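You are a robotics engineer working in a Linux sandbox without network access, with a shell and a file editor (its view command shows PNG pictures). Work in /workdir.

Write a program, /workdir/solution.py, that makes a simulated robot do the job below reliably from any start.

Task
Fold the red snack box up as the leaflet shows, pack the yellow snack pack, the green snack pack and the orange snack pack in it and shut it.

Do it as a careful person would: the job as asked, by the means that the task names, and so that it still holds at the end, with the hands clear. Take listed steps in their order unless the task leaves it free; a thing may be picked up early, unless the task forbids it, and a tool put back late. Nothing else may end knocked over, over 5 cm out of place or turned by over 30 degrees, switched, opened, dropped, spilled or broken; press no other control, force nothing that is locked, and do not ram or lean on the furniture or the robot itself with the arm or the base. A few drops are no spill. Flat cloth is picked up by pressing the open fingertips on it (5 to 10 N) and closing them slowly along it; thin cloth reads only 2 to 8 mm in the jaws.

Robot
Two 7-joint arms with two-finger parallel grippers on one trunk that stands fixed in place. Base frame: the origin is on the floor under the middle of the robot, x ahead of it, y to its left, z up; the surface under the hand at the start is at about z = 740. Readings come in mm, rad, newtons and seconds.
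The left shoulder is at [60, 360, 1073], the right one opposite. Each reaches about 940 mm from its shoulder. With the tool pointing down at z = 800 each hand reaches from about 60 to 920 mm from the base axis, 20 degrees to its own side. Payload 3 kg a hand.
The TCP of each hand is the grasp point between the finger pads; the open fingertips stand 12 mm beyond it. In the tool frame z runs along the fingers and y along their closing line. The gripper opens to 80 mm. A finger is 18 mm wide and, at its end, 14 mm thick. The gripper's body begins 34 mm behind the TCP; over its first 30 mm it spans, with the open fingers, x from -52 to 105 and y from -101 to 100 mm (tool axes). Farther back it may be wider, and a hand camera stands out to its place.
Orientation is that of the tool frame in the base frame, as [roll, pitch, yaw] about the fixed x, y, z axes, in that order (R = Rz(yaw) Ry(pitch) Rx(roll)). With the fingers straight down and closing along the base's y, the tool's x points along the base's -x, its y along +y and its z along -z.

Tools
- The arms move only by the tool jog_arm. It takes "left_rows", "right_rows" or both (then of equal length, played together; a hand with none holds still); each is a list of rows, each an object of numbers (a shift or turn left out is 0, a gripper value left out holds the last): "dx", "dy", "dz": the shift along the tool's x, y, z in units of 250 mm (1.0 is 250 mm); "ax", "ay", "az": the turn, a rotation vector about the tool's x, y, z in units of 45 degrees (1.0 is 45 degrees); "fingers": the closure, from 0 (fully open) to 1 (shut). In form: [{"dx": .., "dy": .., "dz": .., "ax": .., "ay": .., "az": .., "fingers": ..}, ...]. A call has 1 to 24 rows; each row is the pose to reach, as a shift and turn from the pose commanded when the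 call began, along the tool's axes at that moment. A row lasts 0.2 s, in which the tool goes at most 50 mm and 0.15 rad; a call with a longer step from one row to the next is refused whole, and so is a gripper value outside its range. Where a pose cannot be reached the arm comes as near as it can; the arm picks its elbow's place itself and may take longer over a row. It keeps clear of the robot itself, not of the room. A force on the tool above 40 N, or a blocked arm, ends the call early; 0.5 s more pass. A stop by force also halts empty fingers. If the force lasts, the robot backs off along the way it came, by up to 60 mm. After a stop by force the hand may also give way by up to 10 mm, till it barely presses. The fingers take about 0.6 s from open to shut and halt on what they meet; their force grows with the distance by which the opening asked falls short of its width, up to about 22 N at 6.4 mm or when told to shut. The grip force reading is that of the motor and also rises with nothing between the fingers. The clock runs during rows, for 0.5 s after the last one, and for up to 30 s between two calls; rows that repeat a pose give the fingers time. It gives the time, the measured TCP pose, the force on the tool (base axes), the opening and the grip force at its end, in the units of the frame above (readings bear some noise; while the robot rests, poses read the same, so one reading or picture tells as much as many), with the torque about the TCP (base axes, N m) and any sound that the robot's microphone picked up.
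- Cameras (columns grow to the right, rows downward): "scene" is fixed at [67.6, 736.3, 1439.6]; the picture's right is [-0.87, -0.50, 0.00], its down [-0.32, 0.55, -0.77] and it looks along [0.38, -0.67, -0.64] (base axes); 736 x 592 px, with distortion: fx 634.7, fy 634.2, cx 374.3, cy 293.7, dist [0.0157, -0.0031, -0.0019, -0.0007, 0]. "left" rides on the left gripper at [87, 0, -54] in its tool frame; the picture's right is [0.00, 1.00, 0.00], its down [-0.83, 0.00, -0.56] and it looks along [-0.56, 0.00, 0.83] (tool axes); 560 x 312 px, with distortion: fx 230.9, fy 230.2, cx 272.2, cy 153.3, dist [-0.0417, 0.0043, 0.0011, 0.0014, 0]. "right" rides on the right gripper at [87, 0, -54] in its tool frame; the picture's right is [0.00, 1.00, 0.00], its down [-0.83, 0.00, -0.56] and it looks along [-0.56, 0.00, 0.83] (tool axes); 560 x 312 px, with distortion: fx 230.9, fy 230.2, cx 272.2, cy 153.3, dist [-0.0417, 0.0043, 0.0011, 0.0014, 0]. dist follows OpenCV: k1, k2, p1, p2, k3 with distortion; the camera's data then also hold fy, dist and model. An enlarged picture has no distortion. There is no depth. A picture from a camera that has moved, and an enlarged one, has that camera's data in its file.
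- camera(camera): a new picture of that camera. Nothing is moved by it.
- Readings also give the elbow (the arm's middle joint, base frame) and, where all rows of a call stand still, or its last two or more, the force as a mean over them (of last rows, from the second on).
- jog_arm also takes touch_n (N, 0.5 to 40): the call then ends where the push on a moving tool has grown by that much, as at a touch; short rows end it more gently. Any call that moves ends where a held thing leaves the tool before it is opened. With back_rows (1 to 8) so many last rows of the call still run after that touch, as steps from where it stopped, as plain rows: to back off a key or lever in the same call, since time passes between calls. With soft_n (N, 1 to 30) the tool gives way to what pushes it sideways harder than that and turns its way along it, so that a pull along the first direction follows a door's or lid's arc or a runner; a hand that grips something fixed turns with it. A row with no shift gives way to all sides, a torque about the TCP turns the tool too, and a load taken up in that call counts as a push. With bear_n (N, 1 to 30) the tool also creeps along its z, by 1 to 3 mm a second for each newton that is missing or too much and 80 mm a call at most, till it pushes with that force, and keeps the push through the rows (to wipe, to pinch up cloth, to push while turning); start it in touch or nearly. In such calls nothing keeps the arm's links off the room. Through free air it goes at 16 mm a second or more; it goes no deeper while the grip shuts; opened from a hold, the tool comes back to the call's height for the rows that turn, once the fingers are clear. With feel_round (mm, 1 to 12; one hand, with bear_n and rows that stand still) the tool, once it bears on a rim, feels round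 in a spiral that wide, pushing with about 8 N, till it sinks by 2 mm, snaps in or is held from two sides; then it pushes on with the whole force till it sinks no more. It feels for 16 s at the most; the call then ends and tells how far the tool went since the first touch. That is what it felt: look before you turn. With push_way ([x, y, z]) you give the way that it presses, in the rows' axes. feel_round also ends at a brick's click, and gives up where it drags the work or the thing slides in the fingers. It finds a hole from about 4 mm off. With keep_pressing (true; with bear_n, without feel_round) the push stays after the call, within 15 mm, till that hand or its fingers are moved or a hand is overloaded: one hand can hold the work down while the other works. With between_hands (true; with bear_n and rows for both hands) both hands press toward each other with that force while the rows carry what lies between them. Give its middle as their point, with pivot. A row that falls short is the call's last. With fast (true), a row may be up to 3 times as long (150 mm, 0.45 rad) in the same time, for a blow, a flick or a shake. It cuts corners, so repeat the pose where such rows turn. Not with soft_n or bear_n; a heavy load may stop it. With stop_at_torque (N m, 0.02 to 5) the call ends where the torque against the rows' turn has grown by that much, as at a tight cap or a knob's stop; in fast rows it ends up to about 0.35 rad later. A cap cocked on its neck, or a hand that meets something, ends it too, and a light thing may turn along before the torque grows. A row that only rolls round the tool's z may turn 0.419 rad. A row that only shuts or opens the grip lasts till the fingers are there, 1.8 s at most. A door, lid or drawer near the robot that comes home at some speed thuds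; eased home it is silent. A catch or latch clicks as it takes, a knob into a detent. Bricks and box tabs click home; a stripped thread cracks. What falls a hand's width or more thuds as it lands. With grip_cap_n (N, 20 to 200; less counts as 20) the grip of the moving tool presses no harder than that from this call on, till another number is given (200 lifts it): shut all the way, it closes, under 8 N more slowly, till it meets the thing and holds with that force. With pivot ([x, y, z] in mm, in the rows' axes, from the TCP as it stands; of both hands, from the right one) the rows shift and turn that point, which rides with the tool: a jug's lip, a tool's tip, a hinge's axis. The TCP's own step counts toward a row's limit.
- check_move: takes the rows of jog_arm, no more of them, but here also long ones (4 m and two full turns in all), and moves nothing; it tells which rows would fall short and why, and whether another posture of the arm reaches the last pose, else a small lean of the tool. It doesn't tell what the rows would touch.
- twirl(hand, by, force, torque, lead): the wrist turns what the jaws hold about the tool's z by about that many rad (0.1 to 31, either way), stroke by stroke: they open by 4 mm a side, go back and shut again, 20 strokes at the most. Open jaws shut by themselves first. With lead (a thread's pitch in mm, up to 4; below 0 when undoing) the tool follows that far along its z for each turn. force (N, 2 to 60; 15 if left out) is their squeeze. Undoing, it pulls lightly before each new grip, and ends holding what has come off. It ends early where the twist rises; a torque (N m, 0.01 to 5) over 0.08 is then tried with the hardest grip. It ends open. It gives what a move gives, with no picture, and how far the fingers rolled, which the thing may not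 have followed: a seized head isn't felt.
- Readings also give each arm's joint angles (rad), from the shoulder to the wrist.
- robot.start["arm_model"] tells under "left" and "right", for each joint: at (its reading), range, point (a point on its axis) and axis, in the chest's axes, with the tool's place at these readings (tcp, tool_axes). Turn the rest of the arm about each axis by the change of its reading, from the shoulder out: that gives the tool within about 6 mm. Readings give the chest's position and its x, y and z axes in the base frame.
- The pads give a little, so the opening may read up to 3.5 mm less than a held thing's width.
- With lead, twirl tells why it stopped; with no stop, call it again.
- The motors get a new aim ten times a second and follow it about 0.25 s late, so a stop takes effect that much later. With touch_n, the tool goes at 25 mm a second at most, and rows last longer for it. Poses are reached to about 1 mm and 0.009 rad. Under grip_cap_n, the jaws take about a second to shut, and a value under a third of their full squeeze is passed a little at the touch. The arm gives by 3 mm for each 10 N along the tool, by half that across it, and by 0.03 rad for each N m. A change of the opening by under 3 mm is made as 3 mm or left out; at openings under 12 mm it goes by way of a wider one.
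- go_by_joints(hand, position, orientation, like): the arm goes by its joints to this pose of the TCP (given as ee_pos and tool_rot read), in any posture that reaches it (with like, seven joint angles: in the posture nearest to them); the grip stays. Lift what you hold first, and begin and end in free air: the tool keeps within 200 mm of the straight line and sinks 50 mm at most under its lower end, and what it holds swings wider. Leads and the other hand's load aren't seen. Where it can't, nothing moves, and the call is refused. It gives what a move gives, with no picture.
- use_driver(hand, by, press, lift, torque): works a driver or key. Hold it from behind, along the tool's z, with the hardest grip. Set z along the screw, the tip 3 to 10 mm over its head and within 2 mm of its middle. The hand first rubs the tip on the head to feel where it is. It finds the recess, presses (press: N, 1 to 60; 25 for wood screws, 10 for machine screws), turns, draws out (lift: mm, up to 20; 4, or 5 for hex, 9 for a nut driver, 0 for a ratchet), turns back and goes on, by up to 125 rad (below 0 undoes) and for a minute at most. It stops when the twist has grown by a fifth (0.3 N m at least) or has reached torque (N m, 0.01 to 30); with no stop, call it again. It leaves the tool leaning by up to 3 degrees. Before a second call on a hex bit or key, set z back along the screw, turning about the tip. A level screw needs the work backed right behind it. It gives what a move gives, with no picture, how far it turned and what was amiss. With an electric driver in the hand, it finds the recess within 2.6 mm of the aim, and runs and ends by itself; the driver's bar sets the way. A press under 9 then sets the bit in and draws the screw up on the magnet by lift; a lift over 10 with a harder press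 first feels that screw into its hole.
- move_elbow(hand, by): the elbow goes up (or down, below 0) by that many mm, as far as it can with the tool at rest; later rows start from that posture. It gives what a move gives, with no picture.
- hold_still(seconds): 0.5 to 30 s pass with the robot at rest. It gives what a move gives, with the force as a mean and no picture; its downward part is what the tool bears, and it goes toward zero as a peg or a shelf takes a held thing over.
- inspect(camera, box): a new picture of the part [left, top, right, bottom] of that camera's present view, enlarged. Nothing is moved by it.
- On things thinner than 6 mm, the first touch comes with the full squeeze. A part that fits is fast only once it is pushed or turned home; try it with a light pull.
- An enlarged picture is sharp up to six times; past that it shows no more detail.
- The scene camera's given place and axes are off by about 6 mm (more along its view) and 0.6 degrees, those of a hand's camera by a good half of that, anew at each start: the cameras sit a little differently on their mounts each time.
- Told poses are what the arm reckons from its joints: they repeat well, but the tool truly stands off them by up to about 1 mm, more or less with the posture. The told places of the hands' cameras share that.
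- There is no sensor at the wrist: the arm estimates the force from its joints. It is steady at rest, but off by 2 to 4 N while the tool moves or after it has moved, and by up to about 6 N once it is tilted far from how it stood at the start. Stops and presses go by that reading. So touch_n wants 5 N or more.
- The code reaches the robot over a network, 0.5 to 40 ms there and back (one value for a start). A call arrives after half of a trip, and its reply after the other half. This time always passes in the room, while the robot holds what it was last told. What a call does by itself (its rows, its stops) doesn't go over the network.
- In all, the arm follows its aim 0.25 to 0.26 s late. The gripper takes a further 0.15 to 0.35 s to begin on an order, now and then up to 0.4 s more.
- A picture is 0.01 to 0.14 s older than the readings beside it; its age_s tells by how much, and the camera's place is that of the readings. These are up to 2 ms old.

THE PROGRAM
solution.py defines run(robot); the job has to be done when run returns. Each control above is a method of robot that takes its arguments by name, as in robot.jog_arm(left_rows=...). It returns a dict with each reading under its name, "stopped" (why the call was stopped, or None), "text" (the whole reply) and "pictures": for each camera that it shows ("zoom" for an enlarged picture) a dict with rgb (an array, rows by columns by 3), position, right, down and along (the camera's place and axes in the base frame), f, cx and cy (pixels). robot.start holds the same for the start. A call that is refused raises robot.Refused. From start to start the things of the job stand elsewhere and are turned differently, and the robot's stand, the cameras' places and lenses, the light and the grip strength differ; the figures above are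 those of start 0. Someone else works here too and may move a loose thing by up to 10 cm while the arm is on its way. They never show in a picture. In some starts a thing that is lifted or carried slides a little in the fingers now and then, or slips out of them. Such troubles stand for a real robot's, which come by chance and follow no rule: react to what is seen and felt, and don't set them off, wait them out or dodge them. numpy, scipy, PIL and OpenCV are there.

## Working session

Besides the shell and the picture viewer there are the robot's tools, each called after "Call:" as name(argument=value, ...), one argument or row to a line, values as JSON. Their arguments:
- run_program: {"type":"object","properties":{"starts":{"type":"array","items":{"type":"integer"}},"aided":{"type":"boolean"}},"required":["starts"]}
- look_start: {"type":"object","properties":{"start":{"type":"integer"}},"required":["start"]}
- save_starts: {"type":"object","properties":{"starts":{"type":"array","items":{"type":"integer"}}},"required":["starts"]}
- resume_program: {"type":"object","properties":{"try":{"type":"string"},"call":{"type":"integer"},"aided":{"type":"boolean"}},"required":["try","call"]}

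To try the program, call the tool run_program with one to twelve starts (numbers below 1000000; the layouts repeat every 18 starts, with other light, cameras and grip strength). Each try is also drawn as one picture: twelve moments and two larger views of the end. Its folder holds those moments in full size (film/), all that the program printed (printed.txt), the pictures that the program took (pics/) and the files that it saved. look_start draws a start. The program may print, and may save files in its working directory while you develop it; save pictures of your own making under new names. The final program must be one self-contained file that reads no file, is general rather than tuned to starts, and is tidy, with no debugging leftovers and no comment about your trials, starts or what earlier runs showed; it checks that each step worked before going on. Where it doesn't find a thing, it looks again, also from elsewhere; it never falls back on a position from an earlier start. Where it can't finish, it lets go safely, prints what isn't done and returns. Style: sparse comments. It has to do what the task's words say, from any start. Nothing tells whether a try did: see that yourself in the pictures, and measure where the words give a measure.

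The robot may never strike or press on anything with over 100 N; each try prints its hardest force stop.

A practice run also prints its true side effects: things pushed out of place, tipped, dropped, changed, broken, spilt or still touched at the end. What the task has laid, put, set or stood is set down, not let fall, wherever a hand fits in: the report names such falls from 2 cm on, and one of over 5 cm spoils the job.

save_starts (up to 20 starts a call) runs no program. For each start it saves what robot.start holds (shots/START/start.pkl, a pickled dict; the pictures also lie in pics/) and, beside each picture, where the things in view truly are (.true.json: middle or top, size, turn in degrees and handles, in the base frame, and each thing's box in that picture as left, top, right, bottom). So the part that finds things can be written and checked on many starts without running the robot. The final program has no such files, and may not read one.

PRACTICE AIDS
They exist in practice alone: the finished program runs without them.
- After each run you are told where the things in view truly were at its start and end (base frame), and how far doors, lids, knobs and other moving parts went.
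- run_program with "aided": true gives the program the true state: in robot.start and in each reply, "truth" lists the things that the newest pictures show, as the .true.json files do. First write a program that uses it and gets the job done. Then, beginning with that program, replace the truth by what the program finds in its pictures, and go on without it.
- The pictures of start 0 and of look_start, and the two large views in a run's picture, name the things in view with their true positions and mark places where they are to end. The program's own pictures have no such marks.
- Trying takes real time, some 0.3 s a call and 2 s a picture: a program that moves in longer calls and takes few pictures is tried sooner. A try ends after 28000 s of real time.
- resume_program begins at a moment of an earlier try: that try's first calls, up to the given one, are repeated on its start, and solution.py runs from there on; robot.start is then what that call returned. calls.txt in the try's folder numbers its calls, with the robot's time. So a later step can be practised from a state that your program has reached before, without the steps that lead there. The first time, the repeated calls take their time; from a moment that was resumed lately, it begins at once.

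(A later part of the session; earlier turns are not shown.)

```bash
cd /workdir/dev && cat dbg.py fold.py lid.py pack.py main.py e10.py
```

```text
SHORT = {"left side": "nS", "right side": "fS", "left front ear": "nFE", "right front ear": "fFE", "left back ear": "nBE", "right back ear": "fBE",
         "front wall": "FW", "wall top": "WT", "inner wall": "IW", "back wall": "BW", "lid": "LID", "left lid wing": "nW", "right lid wing": "fW", "lid flap": "FL"}


def _trace(self, part, opts):
    self.ncall = getattr(self, "ncall", 0) + 1
    t = self.now["text"]
    head = t[:t.find("t: ")].strip() if not t.startswith("t: ") else ""
    tail = [l for l in t.split("\n") if not l.startswith(("t:", "left_", "right_", "chest", "left joints", "right joints"))]
    msg = " ".join(l for l in tail if not l.startswith("stops so far"))
    if "bear_n" in opts and not self.now["stopped"]: msg = t[t.find("heard"):].split("\n")[0] if "heard" in t else ""
    if "held thing left" in msg and len(msg) < 125: msg = "(left tool)"
    E = self.__dict__.setdefault("E", {})
    for h in HANDS:
        e = np.array(self.now[h + "_elbow"]); p = self.pose(h)[0]
        sh = vec(60, 360 if h == "left" else -360, 1073); w = p - 210 * self.pose(h)[1][:, 2]
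        ax = (w - sh) / np.linalg.norm(w - sh); r = e - sh - ax * ((e - sh) @ ax); up = Z - ax * ax[2]
        sw = np.degrees(np.arctan2(np.cross(up, r) @ ax, up @ r)) * (-1 if h == "left" else 1)
        if abs(sw - E.get(h, 0)) > 20:
            print("   elbow t=%.0f %s swing %.0f at %s" % (self.now["t"], h, sw, e.round())); E[h] = sw
    if msg and not ("touch_n" in opts and "as much as was asked" in msg and len(msg) < 175):
        print("   ! t=%.1f" % self.now["t"], msg[:260])
    for h, v in part.items():
        e = self.pose(h)[0] - v[-1][0]
        if not self.now["stopped"] and np.linalg.norm(e) > 11:
            print("   ! t=%.1f" % self.now["t"], h, "off by", e, "F", self.force(h))
Bot.trace = _trace


def truth(b):
    T = b.__dict__.setdefault("T", {})
    b.fresh = set()
    for t in b.now.get("truth") or []:
        n = t["name"].replace("red snack box ", "").replace("order box ", "").replace("red snack ", "").replace(" snack pack", "")
        T[n] = t; b.fresh.add(n)
    return T


def true_frame(b):
    t = truth(b)["box"]
    return Frame((t["centre"][0], t["centre"][1], 752), t["yaw"])


def st(b, tag, h=None, F=None, tip=TIP):
    T = truth(b); L0 = b.__dict__.setdefault('L0', {})
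    s = "%s t=%.0f" % (tag, b.now["t"])
    if h:
        s += " %s F%s" % ((F or ROOM).local(b.point(h, tip)), b.force(h))
    if "box" in T:
        s += " box %d,%d,%d y%d t%d" % (*T["box"]["centre"], T["box"]["yaw"], T["box"]["tilt"])
    s += " " + " ".join("%s=%.0f" % (SHORT[n], T[n]["now"]) for n in SHORT if n in b.fresh and (abs(T[n]["now"] - L0.get(n, 0)) > 1.5 or tag == "end"))
    L0.update({n: T[n]["now"] for n in SHORT if n in b.fresh and abs(T[n]["now"] - L0.get(n, 0)) > 1.5})
    if "lid" in b.fresh and "back wall" not in b.fresh and "box" in T:
        p = true_frame(b).local(T["lid"]["centre"]); L = T["lid"]["now"]
        s += " bw~%.0f" % (np.degrees(np.arctan2(p[2] - 1.5, p[1] - 91.8) - np.arctan2(86.5 * cs(L)[1], 49 + 86.5 * cs(L)[0])))
    print(s)


def snap(b, at=None, size=200, cam="scene"):
    if at is None:
        b.now.update(b.robot.camera(camera=cam))
        return b.now["pictures"][cam]
    if not hasattr(b, "scene"):
        b.scene = b.robot.start.get("pictures", {}).get("scene") or snap(b)
    c = b.scene
    d = np.asarray(at, float) - c["position"]
    z = d @ c["along"]
    u, v = c["cx"] + c["f"] * (d @ c["right"]) / z, c["cy"] + c["f"] * (d @ c["down"]) / z
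    r = c["f"] * size / z
    box = [max(0, u - r), max(0, v - 0.8 * r), min(736, u + r), min(592, v + 0.8 * r)]
    b.now.update(b.robot.inspect(camera="scene", box=[int(x) for x in box]))
    return b.now["pictures"]["zoom"]


from scipy.spatial import cKDTree


def _box(x, y, z, s=7):
    g = [np.linspace(a, c, max(2, int((c - a) / s) + 1)) for a, c in (x, y, z)]
    P = np.stack(np.meshgrid(*g, indexing="ij"), -1)
    m = np.ones(P.shape[:3], bool); m[1:-1, 1:-1, 1:-1] = False
    return P[m]


_a = np.radians(np.arange(0, 360, 10))
_BODY = np.vstack([_box((-30, 30), (-101, 101), (-100, -34)), _box((-52, -30), (-25, 25), (-100, -34)), _box((30, 115), (-22, 22), (-90, -45))] +
                  [np.c_[55 * np.cos(_a), 55 * np.sin(_a), np.full(36, z)] for z in range(-270, -100, 10)])


def hand_points(p, R, gap):
    f = [_box((-9, 9), sorted((s * gap / 2, s * (gap / 2 + w))), z, 5) for s in (-1, 1) for w, z in ((14, (-8, 12)), (25, (-34, -20)))]
    return p + np.vstack([_BODY] + f) @ R.T


def _clear(self, part):
    worst = (1e9, 0)
    n = len(next(iter(part.values())))
    for k in sorted(set(range(0, n, 3)) | {n - 1}):
        P = []
        for h in HANDS:
            p, R, g = part[h][k] if h in part else (*self.pose(h), None)
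            P.append((p, R, self.now[h + "_opening"] if g is None else g))
        if np.linalg.norm(P[0][0] - P[1][0]) > 400: continue
        d = cKDTree(hand_points(*P[0])).query(hand_points(*P[1]), distance_upper_bound=40)[0].min()
        worst = min(worst, (d, k))
    if worst[0] < 6: print("   HANDS %.0f mm apart, row %d, t=%.1f" % (*worst, self.now["t"]))


def _trace2(self, part, opts):
    _trace(self, part, opts); _clear(self, part)
Bot.trace = _trace2


def tag(b, name):
    pass


_go = Bot.go
def _go_strict(self, ways, step=40.0, carry=False, **opts):
    r = _go(self, ways, step, carry, **opts)
    if r and "touch_n" not in opts and "held thing left" not in r:
        st(self, "ABORT"); snap(self); raise SystemExit
    return r
Bot.go = _go_strict
_run_guard = True

OUTER = (0, 14, 12)


def hold(b, h, pose, force=28, above=60):
    p, R, gap = pose
    b.move(h, [(p + above * Z, R, gap), (p + 7 * Z, R, gap)])
    b.touch(h, -16 * Z, 7, 3)
    b.move(h, [b.shifted(h, 0)] * 5, bear_n=force, keep_pressing=True, push_way=list(R.T @ -Z))


def release(b, h, by=(0, 0, 70)):
    b.move(h, [b.shifted(h, 12 * Z), b.shifted(h, by)])
    b.sync(h)


def drag(b, h, F, G):
    p, R, gap = F.pose((0, 0, 3), 0, gap=80)
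    b.move(h, [(p + 60 * Z, R, gap), (p + 7 * Z, R, gap)])
    b.touch(h, -16 * Z, 7, 3)
    z = F.local(b.point(h))[2]
    b.move(h, [F.pose((0, 0, z - 3)), G.pose((0, 0, z - 3))], 10)
    b.shift(h, 60 * Z)


def fold_panel(b, h, H, width, top, other, side=0):
    """H: origin on the hinge, x towards the fixed panel."""
    tip = vec(-9, -14, 12)
    spin = 90 if top > 130 else 0

    def at(x, z, a=0):
        return H.pose((x, 9, z), 90 - spin * np.interp(a, (55, 115), (0, 1)), (-np.interp(a, (22, 50), (0, 20)), side), 0, tip)
    b.move(h, [at(-width - 8, 70), at(-width - 8, 6)])
    b.touch(h, -10 * Z)
    z0 = H.local(b.point(h, tip))[2]
    b.move(h, [at(-width - 6, z0 + 0.3), at(5 - width, z0 + 0.3)], 2.5); st(b, "in z0=%.1f hold%s" % (z0, b.force(other)), h, H, tip)
    b.move(h, [at((5 - width) * cs(a)[0], z0 + (width - 5) * cs(a)[1]) for a in (3, 6, 10, 15, 20, 26, 32, 38, 44, 50, 56)]); st(b, "up hold%s" % b.force(other), h, H, tip)
    b.move(h, [at(-width - 8, 0.75 * width), at(-width - 8, z0 + 2)], 12); st(b, "out")

    def arc(a):
        c, s = cs(a)
        back = np.interp(a, (20, 45, 70, 90, 130), (-4, -2, 1.5, 1.5, 0))
        m, n = cs(np.interp(a, (22, 50, 70, 180), (90, 70, 70, 180)))
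        return at(-width * c + 9 * m - back * n, max(z0 + 2, 1.5 + width * s - 9 * n - back * m), a)
    b.move(h, [arc(a) for a in range(18, 56, 5)], 5); st(b, "53 hold%s" % b.force(other), h, H, tip)
    b.move(h, [arc(a) for a in np.linspace(58, top, 20)]); st(b, "top T%s" % b.now[h + "_ft_torque"], h, H, tip)
    if spin:
        b.now.update(b.robot.hold_still(seconds=3)); st(b, "held", h, H, tip)
        b.move(h, [arc(a) for a in np.linspace(top, 115, 5)] + [at(-14, 42, 115), at(-20, 100, 115)], 12); st(b, "rest")
    else:
        b.move(h, [arc(a) for a in np.linspace(top, 70, 6)] + [at(-36, 30, 70), at(-50, 70, 70)], 12); st(b, "rest")


def fold_pair(b, F, v, hinge, width):
    tag(b, "go near")
    b.go({"left": [F.pose((hinge - 37, v, 110), -180, (20, 0), 80)], "right": [F.pose((-hinge - width - 30, v - 60, 110), 90, gap=0)]})
    hold(b, "left", F.pose((hinge - 37, v, 5), -180, (20, 0), 80), 22)
    tag(b, "near")
    fold_panel(b, "right", F.sub((-hinge, v, 0), 0), width, 168, "left")
    tag(b, "go far")
    release(b, "left")
    b.go({"left": [F.pose((120, v + 30, 100), -180, (20, 0), 0), F.pose((140, v + 30, 100), -90)], "right": [F.pose((41 - hinge, v, 100), 0, (-15, 0), 80)]})
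    hold(b, "right", F.pose((41 - hinge, v, 4.5), 0, (-15, 0), 80), 22)
    tag(b, "far")
    fold_panel(b, "left", F.sub((hinge, v, 0), 180), width, 168, "right")
    release(b, "right")


def fold_ear(b, h, F, su, sv, yaw, side=88, start=-30, top=160):
    """su, sv: the corner's signs."""
    c, s = cs(side)
    up, inward = vec(su * c, 0, s), vec(-su * s, 0, c)

    def at(a, gap, height=24):
        r = np.interp(a, (60, 120), (40, 52 if sv < 0 else 49))
        p = vec(su * 86.5, sv * 88.4, 1.5) + height * up + r * (sv * cs(a)[0] * Y + cs(a)[1] * inward)
        return F.pose(p, yaw + su * sv * a, (su * (90 - side), 0), gap)
    b.move(h, [at(start, 40, 80), at(start, 40)], 25)
    b.move(h, [at(start, 6)])
    b.move(h, [at(a, 6) for a in np.linspace(start, top, 27)]); st(b, "ear top", h, F)
    b.now.update(b.robot.hold_still(seconds=4)); st(b, "held", h, F)
    b.move(h, [at(a, 6) for a in np.linspace(top, 100, 10)])
    b.move(h, [at(100, 36)])
    b.move(h, [at(100, 36, 85)]); st(b, "ear rest")


def fold_ears(b):
    F = true_frame(b)
    b.go({"left": [F.pose((0, 230, 120), -90, gap=80)], "right": [F.pose((-100, -130, 100), 90, gap=34)]})
    hold(b, "left", F.pose((0, 200, 3), -90, (0, 15), gap=80), 20)
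    fold_ear(b, "right", true_frame(b), -1, -1, 90)
    fold_ear(b, "right", true_frame(b), 1, -1, 90)
    release(b, "left")
    F = true_frame(b)
    b.go({"right": [F.pose((0, -150, 100), 90, gap=80)], "left": [F.pose((-100, 130, 100), -90, gap=34)]})
    hold(b, "right", F.pose((0, -170, 3), 90, (0, -15), gap=80), 20)
    fold_ear(b, "left", true_frame(b), -1, 1, -90)
    fold_ear(b, "left", true_frame(b), 1, 1, -90)
    F = true_frame(b)
    for su in (-1, 1):
        at = lambda u, z: F.pose((su * u, 10, z), -90, (su * 15, 0), 0, (0, -14 * su, 10))
        b.move("left", [at(106, 90), at(106, 38), at(86, 38)], 15); st(b, "nudge", "left", F)
        b.move("left", [at(106, 38), at(106, 90)], 25); st(b, "nudged")
    release(b, "right")


def crease_flap(b, F):
    tag(b, "go flap")
    b.go({"left": [F.pose((120, 400, 120), -180, (12, 0), 0)], "right": [F.pose((-20, 120, 130), 0, (0, -10), gap=50)]})
    b.go({"left": [F.pose((20, 420, 120), 0, (12, 0), 0)], "right": [F.pose((0, 120, 130), 90, (0, -10), gap=50)]})
    hold(b, "right", F.pose((0, 172, 3), 90, (0, -10), gap=50, tip=(9, 0, 12)), 22, above=90)
    tag(b, "flap")
    fold_panel(b, "left", F.sub((1, 313.8, 0), -90), 39.2, 118, "right", 12)
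    release(b, "right", (0, 0, 110))


def pinch_front(b, F):
    b.move("right", [F.pose((0, -88, 110), 0, gap=22), F.pose((0, -88, 60), 0, gap=22)])
    b.move("right", [F.pose((0, -88, 26), 0, gap=22)], 15)
    b.move("right", [b.shifted("right", 0, 0)] * 3)


def carry_box(b, G):
    b.move("right", [G.pose((0, -88, 26.3), 0)], 15)


def free_front(b):
    b.move("right", [b.shifted("right", 0, 20)] * 3)
    b.shift("right", 40 * Z)


def on_lid(wall, lid, s, out=0.0):
    """(v, z) of the point s along the lid from its hinge and `out` off its middle plane."""
    c, n = cs(wall + lid)
    return vec(91.8, 1.5) + 49 * vec(*cs(wall)) + s * vec(c, n) + out * vec(n, -c)


def on_flap(wall, lid, flap, d):
    c, n = cs(wall + lid + flap)
    return on_lid(wall, lid, 173) + d * vec(c, n) + 1.5 * vec(n, -c)


RL, UO, TL = 10, 40, -10


def lid_finger(F, vz, lean, gap=0):
    return F.pose((UO, *vz), 0, (0, lean), gap, (0, -gap / 2 - 14, 12))


def bend(a):
    """The back wall's and the lid's angles when the lid is pushed up to a."""
    wall = min(90, a - min(a / 2, 11))
    return wall, a - wall


def pinch_side(b, F):
    at = lambda z, gap=20: F.pose((-86.5, -62, z), 90, (0, -RL), gap)
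    b.move("right", [at(110), at(62)])
    b.move("right", [at(34)], 15)
    b.move("right", [at(34, 0)] * 3)


def free_side(b, F):
    at = lambda v, z: F.pose((-86.5, v, z), 90, (0, -RL), 16)
    b.move("right", [at(-62, 34)] * 3)
    b.move("right", [at(-66, 62), at(-150, 80)], 25)


def lift_lid(b, F):
    tag(b, "lift")
    h = "left"

    def at(a, lean, d=18, gap=0):
        lid = min(a / 2, 9)
        return F.pose((UO, *(on_lid(a - lid, lid, 173) + d * vec(*cs(90 - lean)))), 0, (0, lean), gap)
    b.move(h, [at(0, 25, 110, 24), at(0, 25, 50, 24)])
    b.move(h, [at(0, 25, 18, 24)], 10)
    b.move(h, [at(0, 25)] * 3); st(b, "pinched %.1f" % b.now["left_opening"], h, F)
    lean = lambda a: np.interp(a, (0, 50, 98), (25, TL, TL))
    b.move(h, [at(a, lean(a)) for a in (2, 5, 10, 16, 22, 28, 34, 40, 46)]); st(b, "46", h, F)
    b.move(h, [at(a, lean(a)) for a in np.linspace(52, 98, 9)]); st(b, "98", h, F)
    snap(b, F.world((0, 50, 100)), 220)
    b.now.update(b.robot.hold_still(seconds=2))
    b.move(h, [at(a, np.interp(a, (50, 80), (-30, TL))) for a in np.linspace(92, 50, 8)]); st(b, "back", h, F)
    b.move(h, [at(50, -30, 18, 30)] * 3); st(b, "open", h, F)
    b.move(h, [at(50, -30, 70, 30)], 20); st(b, "dropped")


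def shut(b, F):
    tag(b, "raise")
    h = "left"
    A = lambda vz, lean: lid_finger(F, vz, lean)
    face = lambda a: A(on_lid(*bend(a), np.interp(a, (35, 70), (156, 148)), 1.5), np.interp(a, (35, 60, 100), (65, 55, 38)))
    b.move(h, [A((330, 270), 10), A((400, 220), 40), A((380, 120), 65), face(33)], 30); st(b, "under", h, F)
    b.move(h, [face(a) for a in range(38, 70, 5)]); st(b, "68", h, F)
    b.move(h, [face(a) for a in range(73, 104, 5)]); st(b, "103", h, F)
    b.move(h, [A(on_lid(90, a, s, 1.5), 38) for a, s in ((18, 148), (23, 144), (28, 138))], 15); st(b, "28", h, F)
    snap(b, F.world((0, 50, 100)), 220)
    tag(b, "handover")
    free_side(b, F); st(b, "free")
    b.move("right", [F.pose((0, -180, 110), 90, (0, -25), 0)])
    b.move(h, [A(on_lid(90, a, s, 1.5), 38) for a, s in ((33, 126), (39, 112), (44, 95))], 15); st(b, "44", h, F)
    b.move(h, [A(on_lid(90, 50, 80, 1.5), 38), A(on_lid(90, 56, 66, 1.5), 38)], 15); st(b, "56", h, F)

    def pose(lid, slack):
        p = on_lid(90, lid, 46, 1.5)
        d = vec(93.3 + slack, 40) - p
        gap = np.hypot(*d)
        return F.pose((UO, *p), 0, (0, np.degrees(np.arctan2(-d[1], d[0]))), gap, (0, -gap / 2, 12))
    b.move(h, [pose(60, 10)], 8); st(b, "straddle 60", h, F)
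    b.move(h, [pose(66, 1)], 4); st(b, "straddle 66", h, F)
    snap(b, F.world((0, 0, 60)), 180)
    tag(b, "tuck")
    C = lambda vz: F.pose((0, *vz), 90, (0, -25), 0, (-9, 0, 12))
    b.move("right", [C(on_flap(90, 66, 55, 19) + (-10, 30)), C(on_flap(90, 66, 55, 19) + (-3, 5))], 20)
    b.move("right", [C(on_flap(90, 66, a, 19)) for a in np.linspace(58, 100, 8)]); st(b, "flap in", "right", F)
    snap(b, F.world((0, 0, 60)), 180)
    steps = np.linspace(68, 80, 7)
    b.go({"right": [C(on_flap(90, a, 100, 19)) for a in steps], "left": [pose(a, 1) for a in steps]}); st(b, "tucked", "right", F)
    tag(b, "off")
    b.move("right", [C(on_flap(90, 80, 100, 19) + (-14, 3)), C((-100, 105)), C((-55, 105))], 15); st(b, "off", "right", F)
    snap(b, F.world((0, 0, 60)), 180)
    D = lambda vz: F.pose((0, *vz), 90, (0, -25), 0, (9, 0, 12))
    b.move("right", [D(on_lid(90, a, 160, 1.5)) for a in np.linspace(77, 88, 8)]); st(b, "88", "right", F)
    b.touch("right", -12 * Z, 10); st(b, "home", "right", F)
    tag(b, "leave")
    b.move(h, [b.shifted(h, F.R @ vec(0, 20, 15)), b.shifted(h, F.R @ vec(0, 120, 130))]); st(b, "left off")
    b.shift("right", 100 * Z); st(b, "right off")


def stow(b, F, P, v, goal, offset=0):
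    """P: the pack's frame on its top face, x along it."""
    h = "right"
    tag(b, "pick")
    yaw = wrap(P.yaw, 90, 180) - P.yaw
    at = lambda z, gap: P.pose((offset, 0, z), yaw, gap=gap)
    b.move(h, [at(90, 54), at(8, 54)])
    b.move(h, [at(-14, 54)], 6, touch_n=8)
    b.move(h, [at(-14, 38)] * 3); st(b, "grip %.1f %.0fN" % (b.now[h + "_opening"], b.now[h + "_grasp_force"]), h)
    tag(b, "place")
    end = 180 * round((P.yaw + yaw) / 180)
    to = lambda v, z, gap=None: F.pose((offset * cs(end - yaw)[0], v, z), end, gap=gap)
    b.move(h, [at(90, None), to(v, 100), to(v, 16)], carry=True)
    b.move(h, [to(v, 6)], 2, touch_n=6); st(b, "set", h, F)
    b.move(h, [b.shifted(h, 0, 50)] * 3)
    if goal != v:
        push = lambda v, z: F.pose((0, v + 21 + 14, z), end, gap=0)
        b.move(h, [to(v, 60), push(v + 6, 60), push(v + 6, 10)], 20)
        b.move(h, [push(goal, 10), push(goal + 5, 10)], 8)
    b.shift(h, 100 * Z)

_inner = run
def run(robot):
    try: _inner(robot)
    except SystemExit: print("aborted")

def run(robot):
    b = Bot(robot)
    G = Frame((470, -80, 752), 0)
    lift_lid(b, G); shut(b, G)
    b.go({"right": [G.pose((0, -188, 150), 90)], "left": [G.pose((20, 450, 200), 0)]})
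    b.now.update(robot.hold_still(seconds=5))
    snap(b, G.world((0, 0, 0)), 200); st(b, "end")
```

```bash
cd /workdir/dev && cat fake.py k1.py k4.py e4.py e8.py e9.py e6.py mont.py util.py; ls ../runs | tail -10; ls ../runs/044_start4 ../runs/044_start4/pics | head -60
```

```text
"""Kinematic stand-in for the robot: reports reach, joint margins and arm-arm clearance."""
import pickle, numpy as np
from scipy.spatial.transform import Rotation as Rot
from scipy.spatial import cKDTree
ST = pickle.load(open('/workdir/shots/4/start.pkl', 'rb'))
CH = np.array([0, 0, 1073.])

def rot(a, t):
    K = np.array([[0, -a[2], a[1]], [a[2], 0, -a[0]], [-a[1], a[0], 0]])
    return np.eye(3) + np.sin(t) * K + (1 - np.cos(t)) * K @ K

def seg(a, b, r, s=12):
    n = max(2, int(np.linalg.norm(b - a) / s))
    return np.c_[a + np.linspace(0, 1, n)[:, None] * (b - a), np.full(n, r)]

def boxp(x, y, z, s=10):
    g = [np.linspace(a, c, max(2, int((c - a) / s) + 1)) for a, c in (x, y, z)]
    P = np.stack(np.meshgrid(*g, indexing="ij"), -1)
    m = np.ones(P.shape[:3], bool); m[1:-1, 1:-1, 1:-1] = False
    return P[m]
BODY = np.vstack([boxp((-28, 28), (-101, 101), (-100, -34)), boxp((-52, -30), (-25, 25), (-100, -34)), boxp((30, 115), (-22, 22), (-90, -48))])

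class Arm:
    def __init__(s, h):
        m = ST['arm_model'][h]; s.h = h
        s.at = np.array(m['at']); s.rng = np.array(m['range']); s.P = np.array(m['point']) + CH
        s.A = np.array(m['axis']); s.A /= np.linalg.norm(s.A, axis=1)[:, None]
        s.tcp = np.array(m['tcp']) + CH; s.R0 = np.array(m['tool_axes']).T
        s.q = s.at.copy(); P, A = s.P, s.A
        x = s.R0[:, 0]; A = A * np.array([1, 1, 1, 1, 1, 1, 1] if h == 'left' else [-1, 1, -1, 1, -1, 1, -1])[:, None]
        s.caps = [(2, seg(P[1], P[2], 60)), (3, seg(P[3] - 60 * A[3], P[3] + 60 * A[3], 58)),
                  (4, seg(P[4] + A[4] * 384, P[4] + A[4] * 220, 56)), (4, seg(P[4] + A[4] * 220, P[4] + A[4] * 180 + 50 * A[5], 48)),
                  (4, seg(P[4] + A[4] * 150 + 80 * A[5], P[4] + A[4] * 40 + 95 * A[5], 28)), (4, seg(P[5] + 55 * A[5], P[5] + 78 * A[5], 52)),
                  (5, seg(P[5], P[6] + 107 * A[6], 50)), (5, seg(P[6] + 140 * A[6], P[6] + 40 * A[6], 46)), (6, seg(P[6] + 24 * A[6], P[6] + 22 * A[6] + 70 * x, 22))]
    def fk(s, q):
        R, t = np.eye(3), np.zeros(3); T = []; ax = []; pt = []
        for i in range(7):
            a, p = R @ s.A[i], R @ s.P[i] + t
            Ri = rot(a, q[i] - s.at[i]); R, t = Ri @ R, Ri @ (t - p) + p
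            T.append((R, t)); ax.append(a); pt.append(p)
        return R @ s.tcp + t, R @ s.R0, np.array(ax), np.array(pt), T
    def swing(s, pt):
        ax = pt[4] - pt[0]; ax /= np.linalg.norm(ax); r = pt[3] - pt[0]; r = r - ax * (r @ ax); up = np.array([0, 0, 1.]) - ax * ax[2]
        return np.arctan2(np.cross(up, r) @ ax, up @ r) * (-1 if s.h == 'left' else 1)
    def ik(s, p, R, sw=0.1):
        q = s.q
        for it in range(25):
            tp, tR, ax, pt, _ = s.fk(q)
            e = np.r_[(p - tp) / 300, Rot.from_matrix(R @ tR.T).as_rotvec(), 0.1 * (sw * (-1 if s.h == 'right' else 1) - q[2])]
            if np.abs(e).max() < 2e-3: break
            J = np.vstack([np.cross(ax, tp - pt).T / 300, ax.T, np.zeros(7)])
            J[6, 2] = 0.1
            dq = J.T @ np.linalg.solve(J @ J.T + 1e-4 * np.eye(7), e)
            q = np.clip(q + dq / max(1, np.abs(dq).max() / 0.3), *s.rng.T)
        s.q = q
        s.err = np.linalg.norm(s.fk(q)[0] - p) + 100 * np.linalg.norm(Rot.from_matrix(R @ s.fk(q)[1].T).as_rotvec())
    def spheres(s, gap):
        p, R, ax, pt, T = s.fk(s.q)
        out = [np.c_[c[:, :3] @ T[i][0].T + T[i][1], c[:, 3]] for i, c in s.caps]
        f = [boxp((-9, 9), sorted((k * gap / 2, k * (gap / 2 + w))), z) for k in (-1, 1) for w, z in ((14, (-8, 12)), (25, (-34, -20)))]
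        return np.vstack(out), p + np.vstack([BODY] + f) @ R.T

def clearance(a, b):
    (Sa, Ha), (Sb, Hb) = a, b
    d = {'arms': (np.linalg.norm(Sa[:, None, :3] - Sb[None, :, :3], axis=2) - Sa[:, None, 3] - Sb[None, :, 3]).min()}
    ta, tb = cKDTree(Ha), cKDTree(Hb)
    d['Larm-Rhand'] = (tb.query(Sa[:, :3])[0] - Sa[:, 3]).min(); d['Rarm-Lhand'] = (ta.query(Sb[:, :3])[0] - Sb[:, 3]).min()
    d['hands'] = ta.query(Hb, distance_upper_bound=60)[0].min()
    return d

class Fake:
    class Refused(Exception): pass
    def __init__(s, sw=0.0):
        s.arm = {h: Arm(h) for h in ('left', 'right')}; s.sw = sw; s.t = 0; s.log = {}; s.tag = ''
        s.cmd = {h: a.fk(a.q)[:2] for h, a in s.arm.items()}; s.gap = {h: 80. for h in s.arm}
        for a in s.arm.values(): a.err = 0
        s.start = s.read()
    def read(s):
        r = {'stopped': None, 'text': 't: ', 't': s.t, 'pictures': {}}
        for h, a in s.arm.items():
            r.update({h + '_ee_pos': s.cmd[h][0], h + '_tool_rot': Rot.from_matrix(s.cmd[h][1]).as_euler('xyz'), h + '_ft_force': [0, 0, 0], h + '_ft_torque': [0, 0, 0],
                      h + '_opening': s.gap[h], h + '_grasp_force': 0, h + '_elbow': a.fk(a.q)[3][3], h + '_joint angles': a.q})
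        return r
    def note(s):
        L = s.log.setdefault(s.tag, {})
        S = [s.arm[h].spheres(s.gap[h]) for h in s.arm]
        d = clearance(*S)
        for h, x in zip('LR', S): d[h + ' floor'] = min(x[1][:len(BODY), 2].min(), (x[0][:, 2] - x[0][:, 3]).min()) - 752
        for h, a in s.arm.items():
            m = np.degrees(np.minimum(a.q - a.rng[:, 0], a.rng[:, 1] - a.q))
            d['%s q%d' % (h[0].upper(), m.argmin() + 1)] = m.min(); d[h[0].upper() + ' miss'] = -a.err
            d[h[0].upper() + ' reach'] = 719 - np.linalg.norm(a.fk(a.q)[3][4] - a.P[0])
        for k, v in d.items(): L[k] = min(L.get(k, 1e9), v)
    def jog_arm(s, left_rows=None, right_rows=None, **o):
        rows = {h: r for h, r in (('left', left_rows), ('right', right_rows)) if r}
        n = len(next(iter(rows.values()))); base = dict(s.cmd)
        if 'touch_n' in o: n = max(1, int(n * 0.55))
        for k in range(n):
            for h, r in rows.items():
                g = lambda *ks: np.array([r[k].get(x, 0) for x in ks])
                p0, R0 = base[h]
                s.cmd[h] = p0 + R0 @ g('dx', 'dy', 'dz') * 250, R0 @ Rot.from_rotvec(g('ax', 'ay', 'az') * np.pi / 4).as_matrix()
                if 'fingers' in r[k]: s.gap[h] = 80 * (1 - r[k]['fingers'])
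                if k % 2 == 0 or k == n - 1: s.arm[h].ik(*s.cmd[h], s.sw)
            if k % 2 == 0 or k == n - 1: s.note()
        s.t += 0.2 * n + 0.5
        return s.read()
    def hold_still(s, seconds): s.t += seconds; return s.read()
    def report(s, title):
        out = []
        for tag, L in s.log.items():
            lim = lambda k: -3 if 'miss' in k else 8 if k == 'hands' or 'floor' in k else 10 if ' q' in k else 12 if 'reach' in k else 33
            bad = ['%s %.0f' % (k, v) for k, v in L.items() if v < lim(k)]
            if bad and tag: out.append('[%s: %s]' % (tag, ', '.join(bad)))
        print(title, ' '.join(out) or 'ok')
import sys; from fake import *
for f in ('lib.py','fold.py','lid.py','pack.py'): exec(open(f).read())
def st(*a): pass
def snap(*a,**k): pass
def tag(b,n): b.robot.tag=n
for bx,by in ((495,70),(432,208),(445,220),(539,168),(636,160)):
    r=Fake(); b=Bot(r); G=Frame((bx-70,max(by-265,-80),752),0)
    b.go({"left":[ROOM.pose((470,420,1000),0)],"right":[G.pose((0,-88,120),0)]})
    fold_pair(b,G,205,82,39); crease_flap(b,G)
    tag(b,'drag3'); pinch_front(b,G); G=Frame((min(bx-5,max(bx-70,470)),G.o[1],752),0); carry_box(b,G); free_front(b); pinch_side(b,G); lift_lid(b,G); shut(b,G)
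    r.report('%d %d'%(bx,by))
import sys; from fake import *
for f in ('lib.py','fold.py','lid.py','pack.py'): exec(open(f).read())
def st(*a): pass
def snap(*a,**k): pass
def tag(b,n): b.robot.tag=n
anch={'side10':lambda G:G.pose((-86.5,-62,34),90,(0,-10),0),'side0':lambda G:G.pose((-86.5,-62,34),90,(0,0),0),'front30':lambda G:G.pose((-55,-88,32),0,(-30,0),0),'front20':lambda G:G.pose((-60,-88,32),0,(-20,0),0)}
for name,A in anch.items():
 for UO,TL in ((40,-48),(55,-48)):
  for x,y in ((470,-80),(400,-30),(380,150),(566,-80)):
    r=Fake(); b=Bot(r); G=Frame((x,y,752),0)
    b.go({"left":[ROOM.pose((470,420,1000),0)],"right":[G.pose((0,-88,120),0)]})
    b.move('right',[A(G)])
    def at(a, lean, d=18, gap=0):
        lid = min(a / 2, 9)
        return G.pose((UO, *(on_lid(a - lid, lid, 173) + d * vec(*cs(90 - lean)))), 0, (0, lean), gap)
    b.move('left',[at(0,25,100)]); tag(b,'l')
    b.move('left',[at(a,np.interp(a,(0,98),(25,TL))) for a in range(0,100,7)])
    r.report('%s UO %d at %d %d'%(name,UO,x,y))

def run(robot):
    b = Bot(robot)
    F = true_frame(b)
    b.go({"left": [F.pose((15, 130, 150), -180, gap=80)], "right": [F.pose((0, -215, 100), 0, gap=0)]})
    hold(b, "left", F.pose((15, 128, 3), -180, gap=80), 22, above=80)
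    snap(b, F.world((0, -100, 20)), 150)
    h = "right"; U = -12
    at = lambda v, z, lean=0, g=0: F.pose((U, v, z), 0, (0, lean), g, (0, g / 2 + 14, 12))
    b.move(h, [at(-202, 70), at(-202, 6)])
    b.touch(h, -12 * Z)
    z0 = F.local(b.point(h))[2]
    b.move(h, [at(-200, z0 + 0.3), at(-190, z0 + 0.1)], 2.5); st(b, "in", h, F)
    def arc(a, g=0):
        r = np.interp(a, (0, 20, 30, 40, 50, 60, 75), (98.7, 99.5, 99.5, 98, 94, 90, 88))
        return at(-91.3 - r * cs(a)[0], z0 + r * cs(a)[1], -min(30, a), g)
    for angles in ((2, 4, 7, 10, 14, 18), (22, 26, 30, 35, 40, 45, 50, 55)):
        b.move(h, [arc(a) for a in angles])
        st(b, "arc %d" % angles[-1], h, F)
    gap = 60
    C = (0, gap / 2 + 14, 12)
    b.move(h, [b.shifted(h, 0, gap)] * 2)
    b.move(h, [arc(a, gap) for a in (72, 78, 84, 90)])
    snap(b, cam="right"); st(b, "90", h, F, C)
    for v, z, g in ((-78, 85, 60), (-66, 78, 60), (-60, 70, 50), (-55, 64, 43), (-49, 60, 38)):
        if b.move(h, [at(v, z, -30, g)], 7): return
        st(b, "%s" % ((v, z, g),), h, F, (0, g / 2 + 14, 12))
    snap(b, cam="right")
    B = lambda z, lean, g, v=-92.8: F.pose((U, v, z), 0, (0, -lean), g, (0, -g / 2, 12))
    for p in ((30, 27, 38), (26, 22, 38), (20, 14, 34), (14, 8, 26), (14, 4, 18)):
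        if b.move(h, [B(*p)], 4): break
        snap(b, cam="right"); st(b, "%s" % (p,), h, F)
    else:
        p, R, _ = B(14, 0, 9)
        b.move(h, [(p, R, 12)] * 2, 4); st(b, "gap %.1f" % b.now["right_opening"], h, F)
        b.move(h, [(p, R, 0)] * 3, 4)
        snap(b, cam="right"); st(b, "gap %.1f" % b.now["right_opening"], h, F)
        b.move(h, [b.shifted(h, 0, 30)] * 3); st(b, "open", h, F)
        b.shift(h, 80 * Z)
        snap(b, cam="right"); st(b, "end", h, F)
        release(b, "left"); st(b, "released")

def run(robot):
    b = Bot(robot)
    F = true_frame(b); h = "right"
    for u in (-46, 46):
        P = lambda z: F.pose((u, -78.5, z), 90, (0, 0), 0)
        b.move(h, [P(100), P(58)])
        b.touch(h, -10 * Z, 7); snap(b, cam="right"); st(b, "touch", h, F)
        b.move(h, [b.shifted(h, 0)] * 8, bear_n=15); st(b, "press", h, F); print(b.now["text"][-300:])
        b.move(h, [b.shifted(h, 0)] * 8, bear_n=25); st(b, "press", h, F)
        b.move(h, [P(100)]); st(b, "up")
    b.go({"right": [F.pose((0, -300, 150), 0)], "left": [F.pose((-100, 400, 250), 0)]})
    snap(b, F.o, 200); st(b, "end")

def run(robot):
    b = Bot(robot)
    G = Frame((470, -80, 752), 0)
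    pinch_front(b, true_frame(b)); carry_box(b, G); st(b, "drag3")
    free_front(b); pinch_side(b, G); lift_lid(b, G); shut(b, G)
    b.go({"right": [G.pose((0, -188, 150), 90)], "left": [G.pose((20, 450, 200), 0)]})
    b.now.update(robot.hold_still(seconds=5))
    snap(b, G.world((0, 0, 0)), 200); st(b, "end")

def run(robot):
    b = Bot(robot)
    F = true_frame(b)
    b.go({"left": [F.pose((15, 130, 150), -180, gap=80)], "right": [F.pose((-40, -100, 100), 150, gap=30)]})
    hold(b, "left", F.pose((15, 128, 3), -180, gap=80), 15, above=80)
    h = "right"
    for su, top, wait in ((-1, 160, 0), (1, 160, 4)):
        sv = -1; yaw = 90; side = 88
        c, s = cs(side)
        up, inward = vec(su * c, 0, s), vec(-su * s, 0, c)
        def at(a, gap, height=24, r=54):
            p = vec(su * 86.5, sv * 88.4, 1.5) + height * up + r * (sv * cs(a)[0] * Y + cs(a)[1] * inward)
            return F.pose(p, yaw + su * sv * a, (su * (90 - side), 0), gap)
        b.move(h, [at(73, 30, 80), at(73, 30)], 25)
        snap(b, cam="right"); st(b, "start")
        b.move(h, [at(73, 6)])
        b.move(h, [at(a, 6) for a in np.linspace(80, top, 14)]); st(b, "top", h, F)
        if wait: b.now.update(robot.hold_still(seconds=wait)); st(b, "held", h, F)
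        b.move(h, [at(a, 6) for a in np.linspace(top, 100, 9)])
        b.move(h, [at(100, 40)] * 2); st(b, "free from 100")
        for a in (88, 75):
            b.move(h, [at(a, 40), at(a, 40)]); b.move(h, [at(a, 5)] * 2); st(b, "caged")
            b.move(h, [at(a, 40)] * 2); st(b, "free from %d" % a)
        b.move(h, [at(75, 40, 85)])
import sys,glob
from PIL import Image, ImageDraw
# mont.py run first last cols width [glob]
run=sorted(glob.glob('/workdir/runs/%s*'%sys.argv[1]))[-1]
a,b=int(sys.argv[2]),int(sys.argv[3]); cols=int(sys.argv[4]); w=int(sys.argv[5])
pat=sys.argv[6] if len(sys.argv)>6 else '*'
fs=[f for f in sorted(glob.glob(run+'/pics/*_%s.png'%pat)) if a<=int(f.split('/')[-1].split('_')[0])<=b]
ims=[Image.open(f) for f in fs]
ims=[i.resize((w,int(i.size[1]*w/i.size[0])),Image.LANCZOS) for i in ims]
rows=[ims[i:i+cols] for i in range(0,len(ims),cols)]
H=sum(max(i.size[1] for i in r) for r in rows)
W=Image.new('RGB',(w*min(cols,len(ims)),H)); y=0;k=0
for r in rows:
    for j,i in enumerate(r):
        W.paste(i,(j*w,y)); ImageDraw.Draw(W).text((j*w+3,y+3),fs[k].split('/')[-1],fill=(255,255,0)); k+=1
    y+=max(i.size[1] for i in r)
W.save('/tmp/m.png'); print(run,len(fs),W.size)
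import json,glob,numpy as np,cv2
from PIL import Image
def load(f):
    d=json.load(open(f[:-4]+'.json')); d={k:(np.array(v) if isinstance(v,list) else v) for k,v in d.items()}
    d['rgb']=np.array(Image.open(f).convert('RGB')); return d
def project(c,P):
    d=np.asarray(P,float)-c['position']; z=d@c['along']; x=d@c['right']/z; y=d@c['down']/z
    if c.get('dist') is not None:
        k1,k2,p1,p2,k3=c['dist']; r2=x*x+y*y; k=1+r2*(k1+r2*(k2+r2*k3))
        x,y=x*k+2*p1*x*y+p2*(r2+2*x*x), y*k+p1*(r2+2*y*y)+2*p2*x*y
    return np.stack([c['cx']+c['f']*x,c['cy']+c.get('fy',c['f'])*y],-1)
def plane(c,o,a,b,ar,br,s):
    A,B=np.meshgrid(np.arange(ar[0],ar[1],s),np.arange(br[0],br[1],s))
    P=np.asarray(o)+A[...,None]*np.asarray(a)+B[...,None]*np.asarray(b)
    uv=project(c,P).astype(np.float32)
    return cv2.remap(c['rgb'],uv[...,0],uv[...,1],cv2.INTER_CUBIC)
def grid(im,ar,br,s,step=10):
    im=im.copy(); ov=im.copy()
    for a in range(int(np.ceil(ar[0]/step))*step,int(ar[1]),step):
        x=int(round((a-ar[0])/s)); cv2.line(ov,(x,0),(x,im.shape[0]),(0,255,255) if a%(5*step)==0 else (255,255,255),1)
    for a in range(int(np.ceil(br[0]/step))*step,int(br[1]),step):
        x=int(round((a-br[0])/s)); cv2.line(ov,(0,x),(im.shape[1],x),(0,255,255) if a%(5*step)==0 else (255,255,255),1)
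    im=cv2.addWeighted(im,0.72,ov,0.28,0)
    for a in range(int(np.ceil(ar[0]/step/5))*step*5,int(ar[1]),step*5): cv2.putText(im,str(a),(int((a-ar[0])/s)+2,12),0,0.45,(0,255,255),1)
    for a in range(int(np.ceil(br[0]/step/5))*step*5,int(br[1]),step*5): cv2.putText(im,str(a),(2,int((a-br[0])/s)-2),0,0.45,(0,255,255),1)
    return im
035_start4
036_start4
037_start4
038_start4
039_start4
040_start4
041_start4
042_start4
043_start4
044_start4
../runs/044_start4:
calls.txt
film
film.png
pics
printed.txt
solution.py

../runs/044_start4/pics:
295_scene.json
295_scene.png
296_zoom.json
296_zoom.png
305_zoom.json
305_zoom.png
314_zoom.json
314_zoom.png
317_zoom.json
317_zoom.png
320_zoom.json
320_zoom.png
327_zoom.json
327_zoom.png
```

View /workdir/start0/pics/000_scene.png

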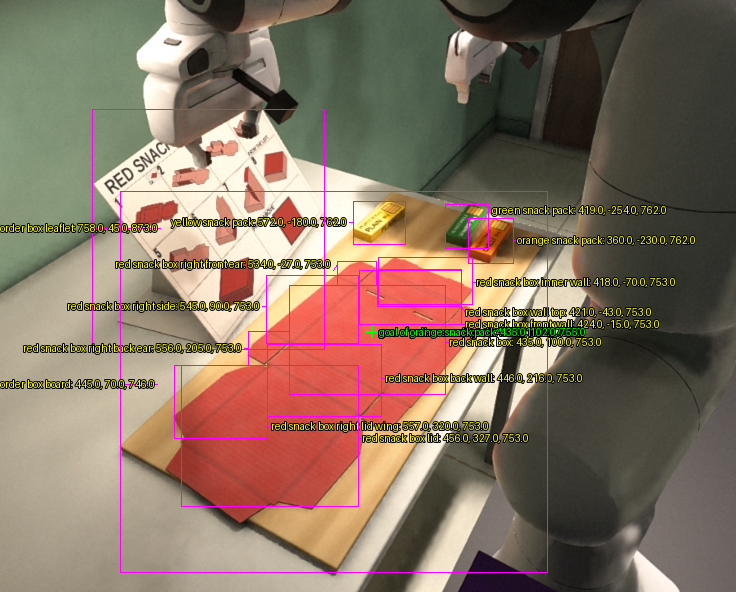

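```bash
cd /workdir && cat runs/044_start4/printed.txt; python3 dev/mont.py 044 290 330 3 600 zoom
```

```text
pinched 3.0 t=456 [ 41.1 321.4  18.1] F[-0.8 -0.9  2.5] box 470,-80,754 y0 t0 nS=90 fS=90 nBE=89 FW=89 WT=92 IW=87 nW=92 fW=94 FL=65
46 t=458 [ 40.9 249.5 174.3] F[-0.6  1.4 -2.9] box 470,-80,754 y0 t0 fBE=89 BW=33 LID=13 FL=51
98 t=461 [ 40.5  65.4 240.4] F[-0.9  2.6  2.6] box 469,-80,754 y0 t0 BW=87 LID=11 FL=2
back t=466 [ 40.5 231.7 182. ] F[-0.5  0.6  2.3] box 469,-80,753 y0 t0 BW=45 LID=3 FL=72
open t=467 [ 40.4 231.7 182.3] F[-2.2  0.2  0.8] box 470,-80,753 y0 t0 FL=47
dropped t=468 box 470,-80,753 y0 t0 BW=31 LID=-1 FL=36
under t=472 [ 40.6 274.7  91.3] F[-2.7  1.3 -0.7] box 470,-81,753 y0 t0 FL=41
68 t=474 [ 40.4 184.8 168.9] F[-1.7 -0.1 -2. ] box 470,-81,754 y0 t0 BW=62 LID=3 FL=36
103 t=476 [ 39.9  71.8 186.7] F[-0.6  2.  -1.4] box 470,-81,754 y0 t0 BW=90 LID=12
28 t=478 [ 40.4  39.6 164.1] F[-1.9  1.5  0.2] box 470,-81,754 y0 t0 LID=27
free t=480 box 470,-83,753 y-1 t0 
44 t=483 [ 40.4  38.8 111. ] F[-1.4  2.   0.8] box 469,-87,753 y-2 t0 LID=39
56 t=485 [39.8 49.8 80.6] F[0.  0.3 1.1] box 469,-87,753 y-2 t0 LID=50
straddle 60 t=486 [41.2 78.8 57.4] F[-2.7 -1.4  0. ] box 465,-114,753 y-4 t0 BW=86 LID=34
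straddle 66 t=488 [40.5 72.9 55.6] F[-2.6 -0.6  1.3] box 464,-116,753 y-5 t0 BW=88
flap in t=492 [ -0.1 -80.2  99.6] F[-0.9 -0.6  1.7] box 464,-116,753 y-5 t0 
   elbow t=494 right swing -25 at [ 160. -201. 1340.]
tucked t=494 [ -0.  -88.4  58.7] F[-0.3 -0.8  3. ] box 464,-116,753 y-5 t0 BW=89 LID=45 FL=44
off t=496 [  0.  -63.2 102.7] F[ 0.4 -4.3 -0.9] box 465,-118,753 y-5 t0 LID=32 FL=12
88 t=498 [ -0.3 -61.   62.5] F[-1.1 -3.3  1.6] box 465,-118,753 y-5 t0 LID=30
home t=500 [ -0.2 -59.6  50.3] F[-1.2 -0.4 -0.5] box 465,-119,753 y-5 t0 LID=36
left off t=502 box 464,-120,753 y-5 t0 BW=46 LID=21 FL=24
   elbow t=503 right swing -1 at [ 136. -332. 1389.]
right off t=503 box 464,-120,753 y-5 t0 
end t=511 box 464,-120,753 y-5 t0 nS=90 fS=90 nBE=89 fBE=89 FW=89 WT=92 IW=87 BW=45 LID=21 nW=92 fW=94 FL=24
/workdir/runs/044_start4 6 (1800, 960)
```

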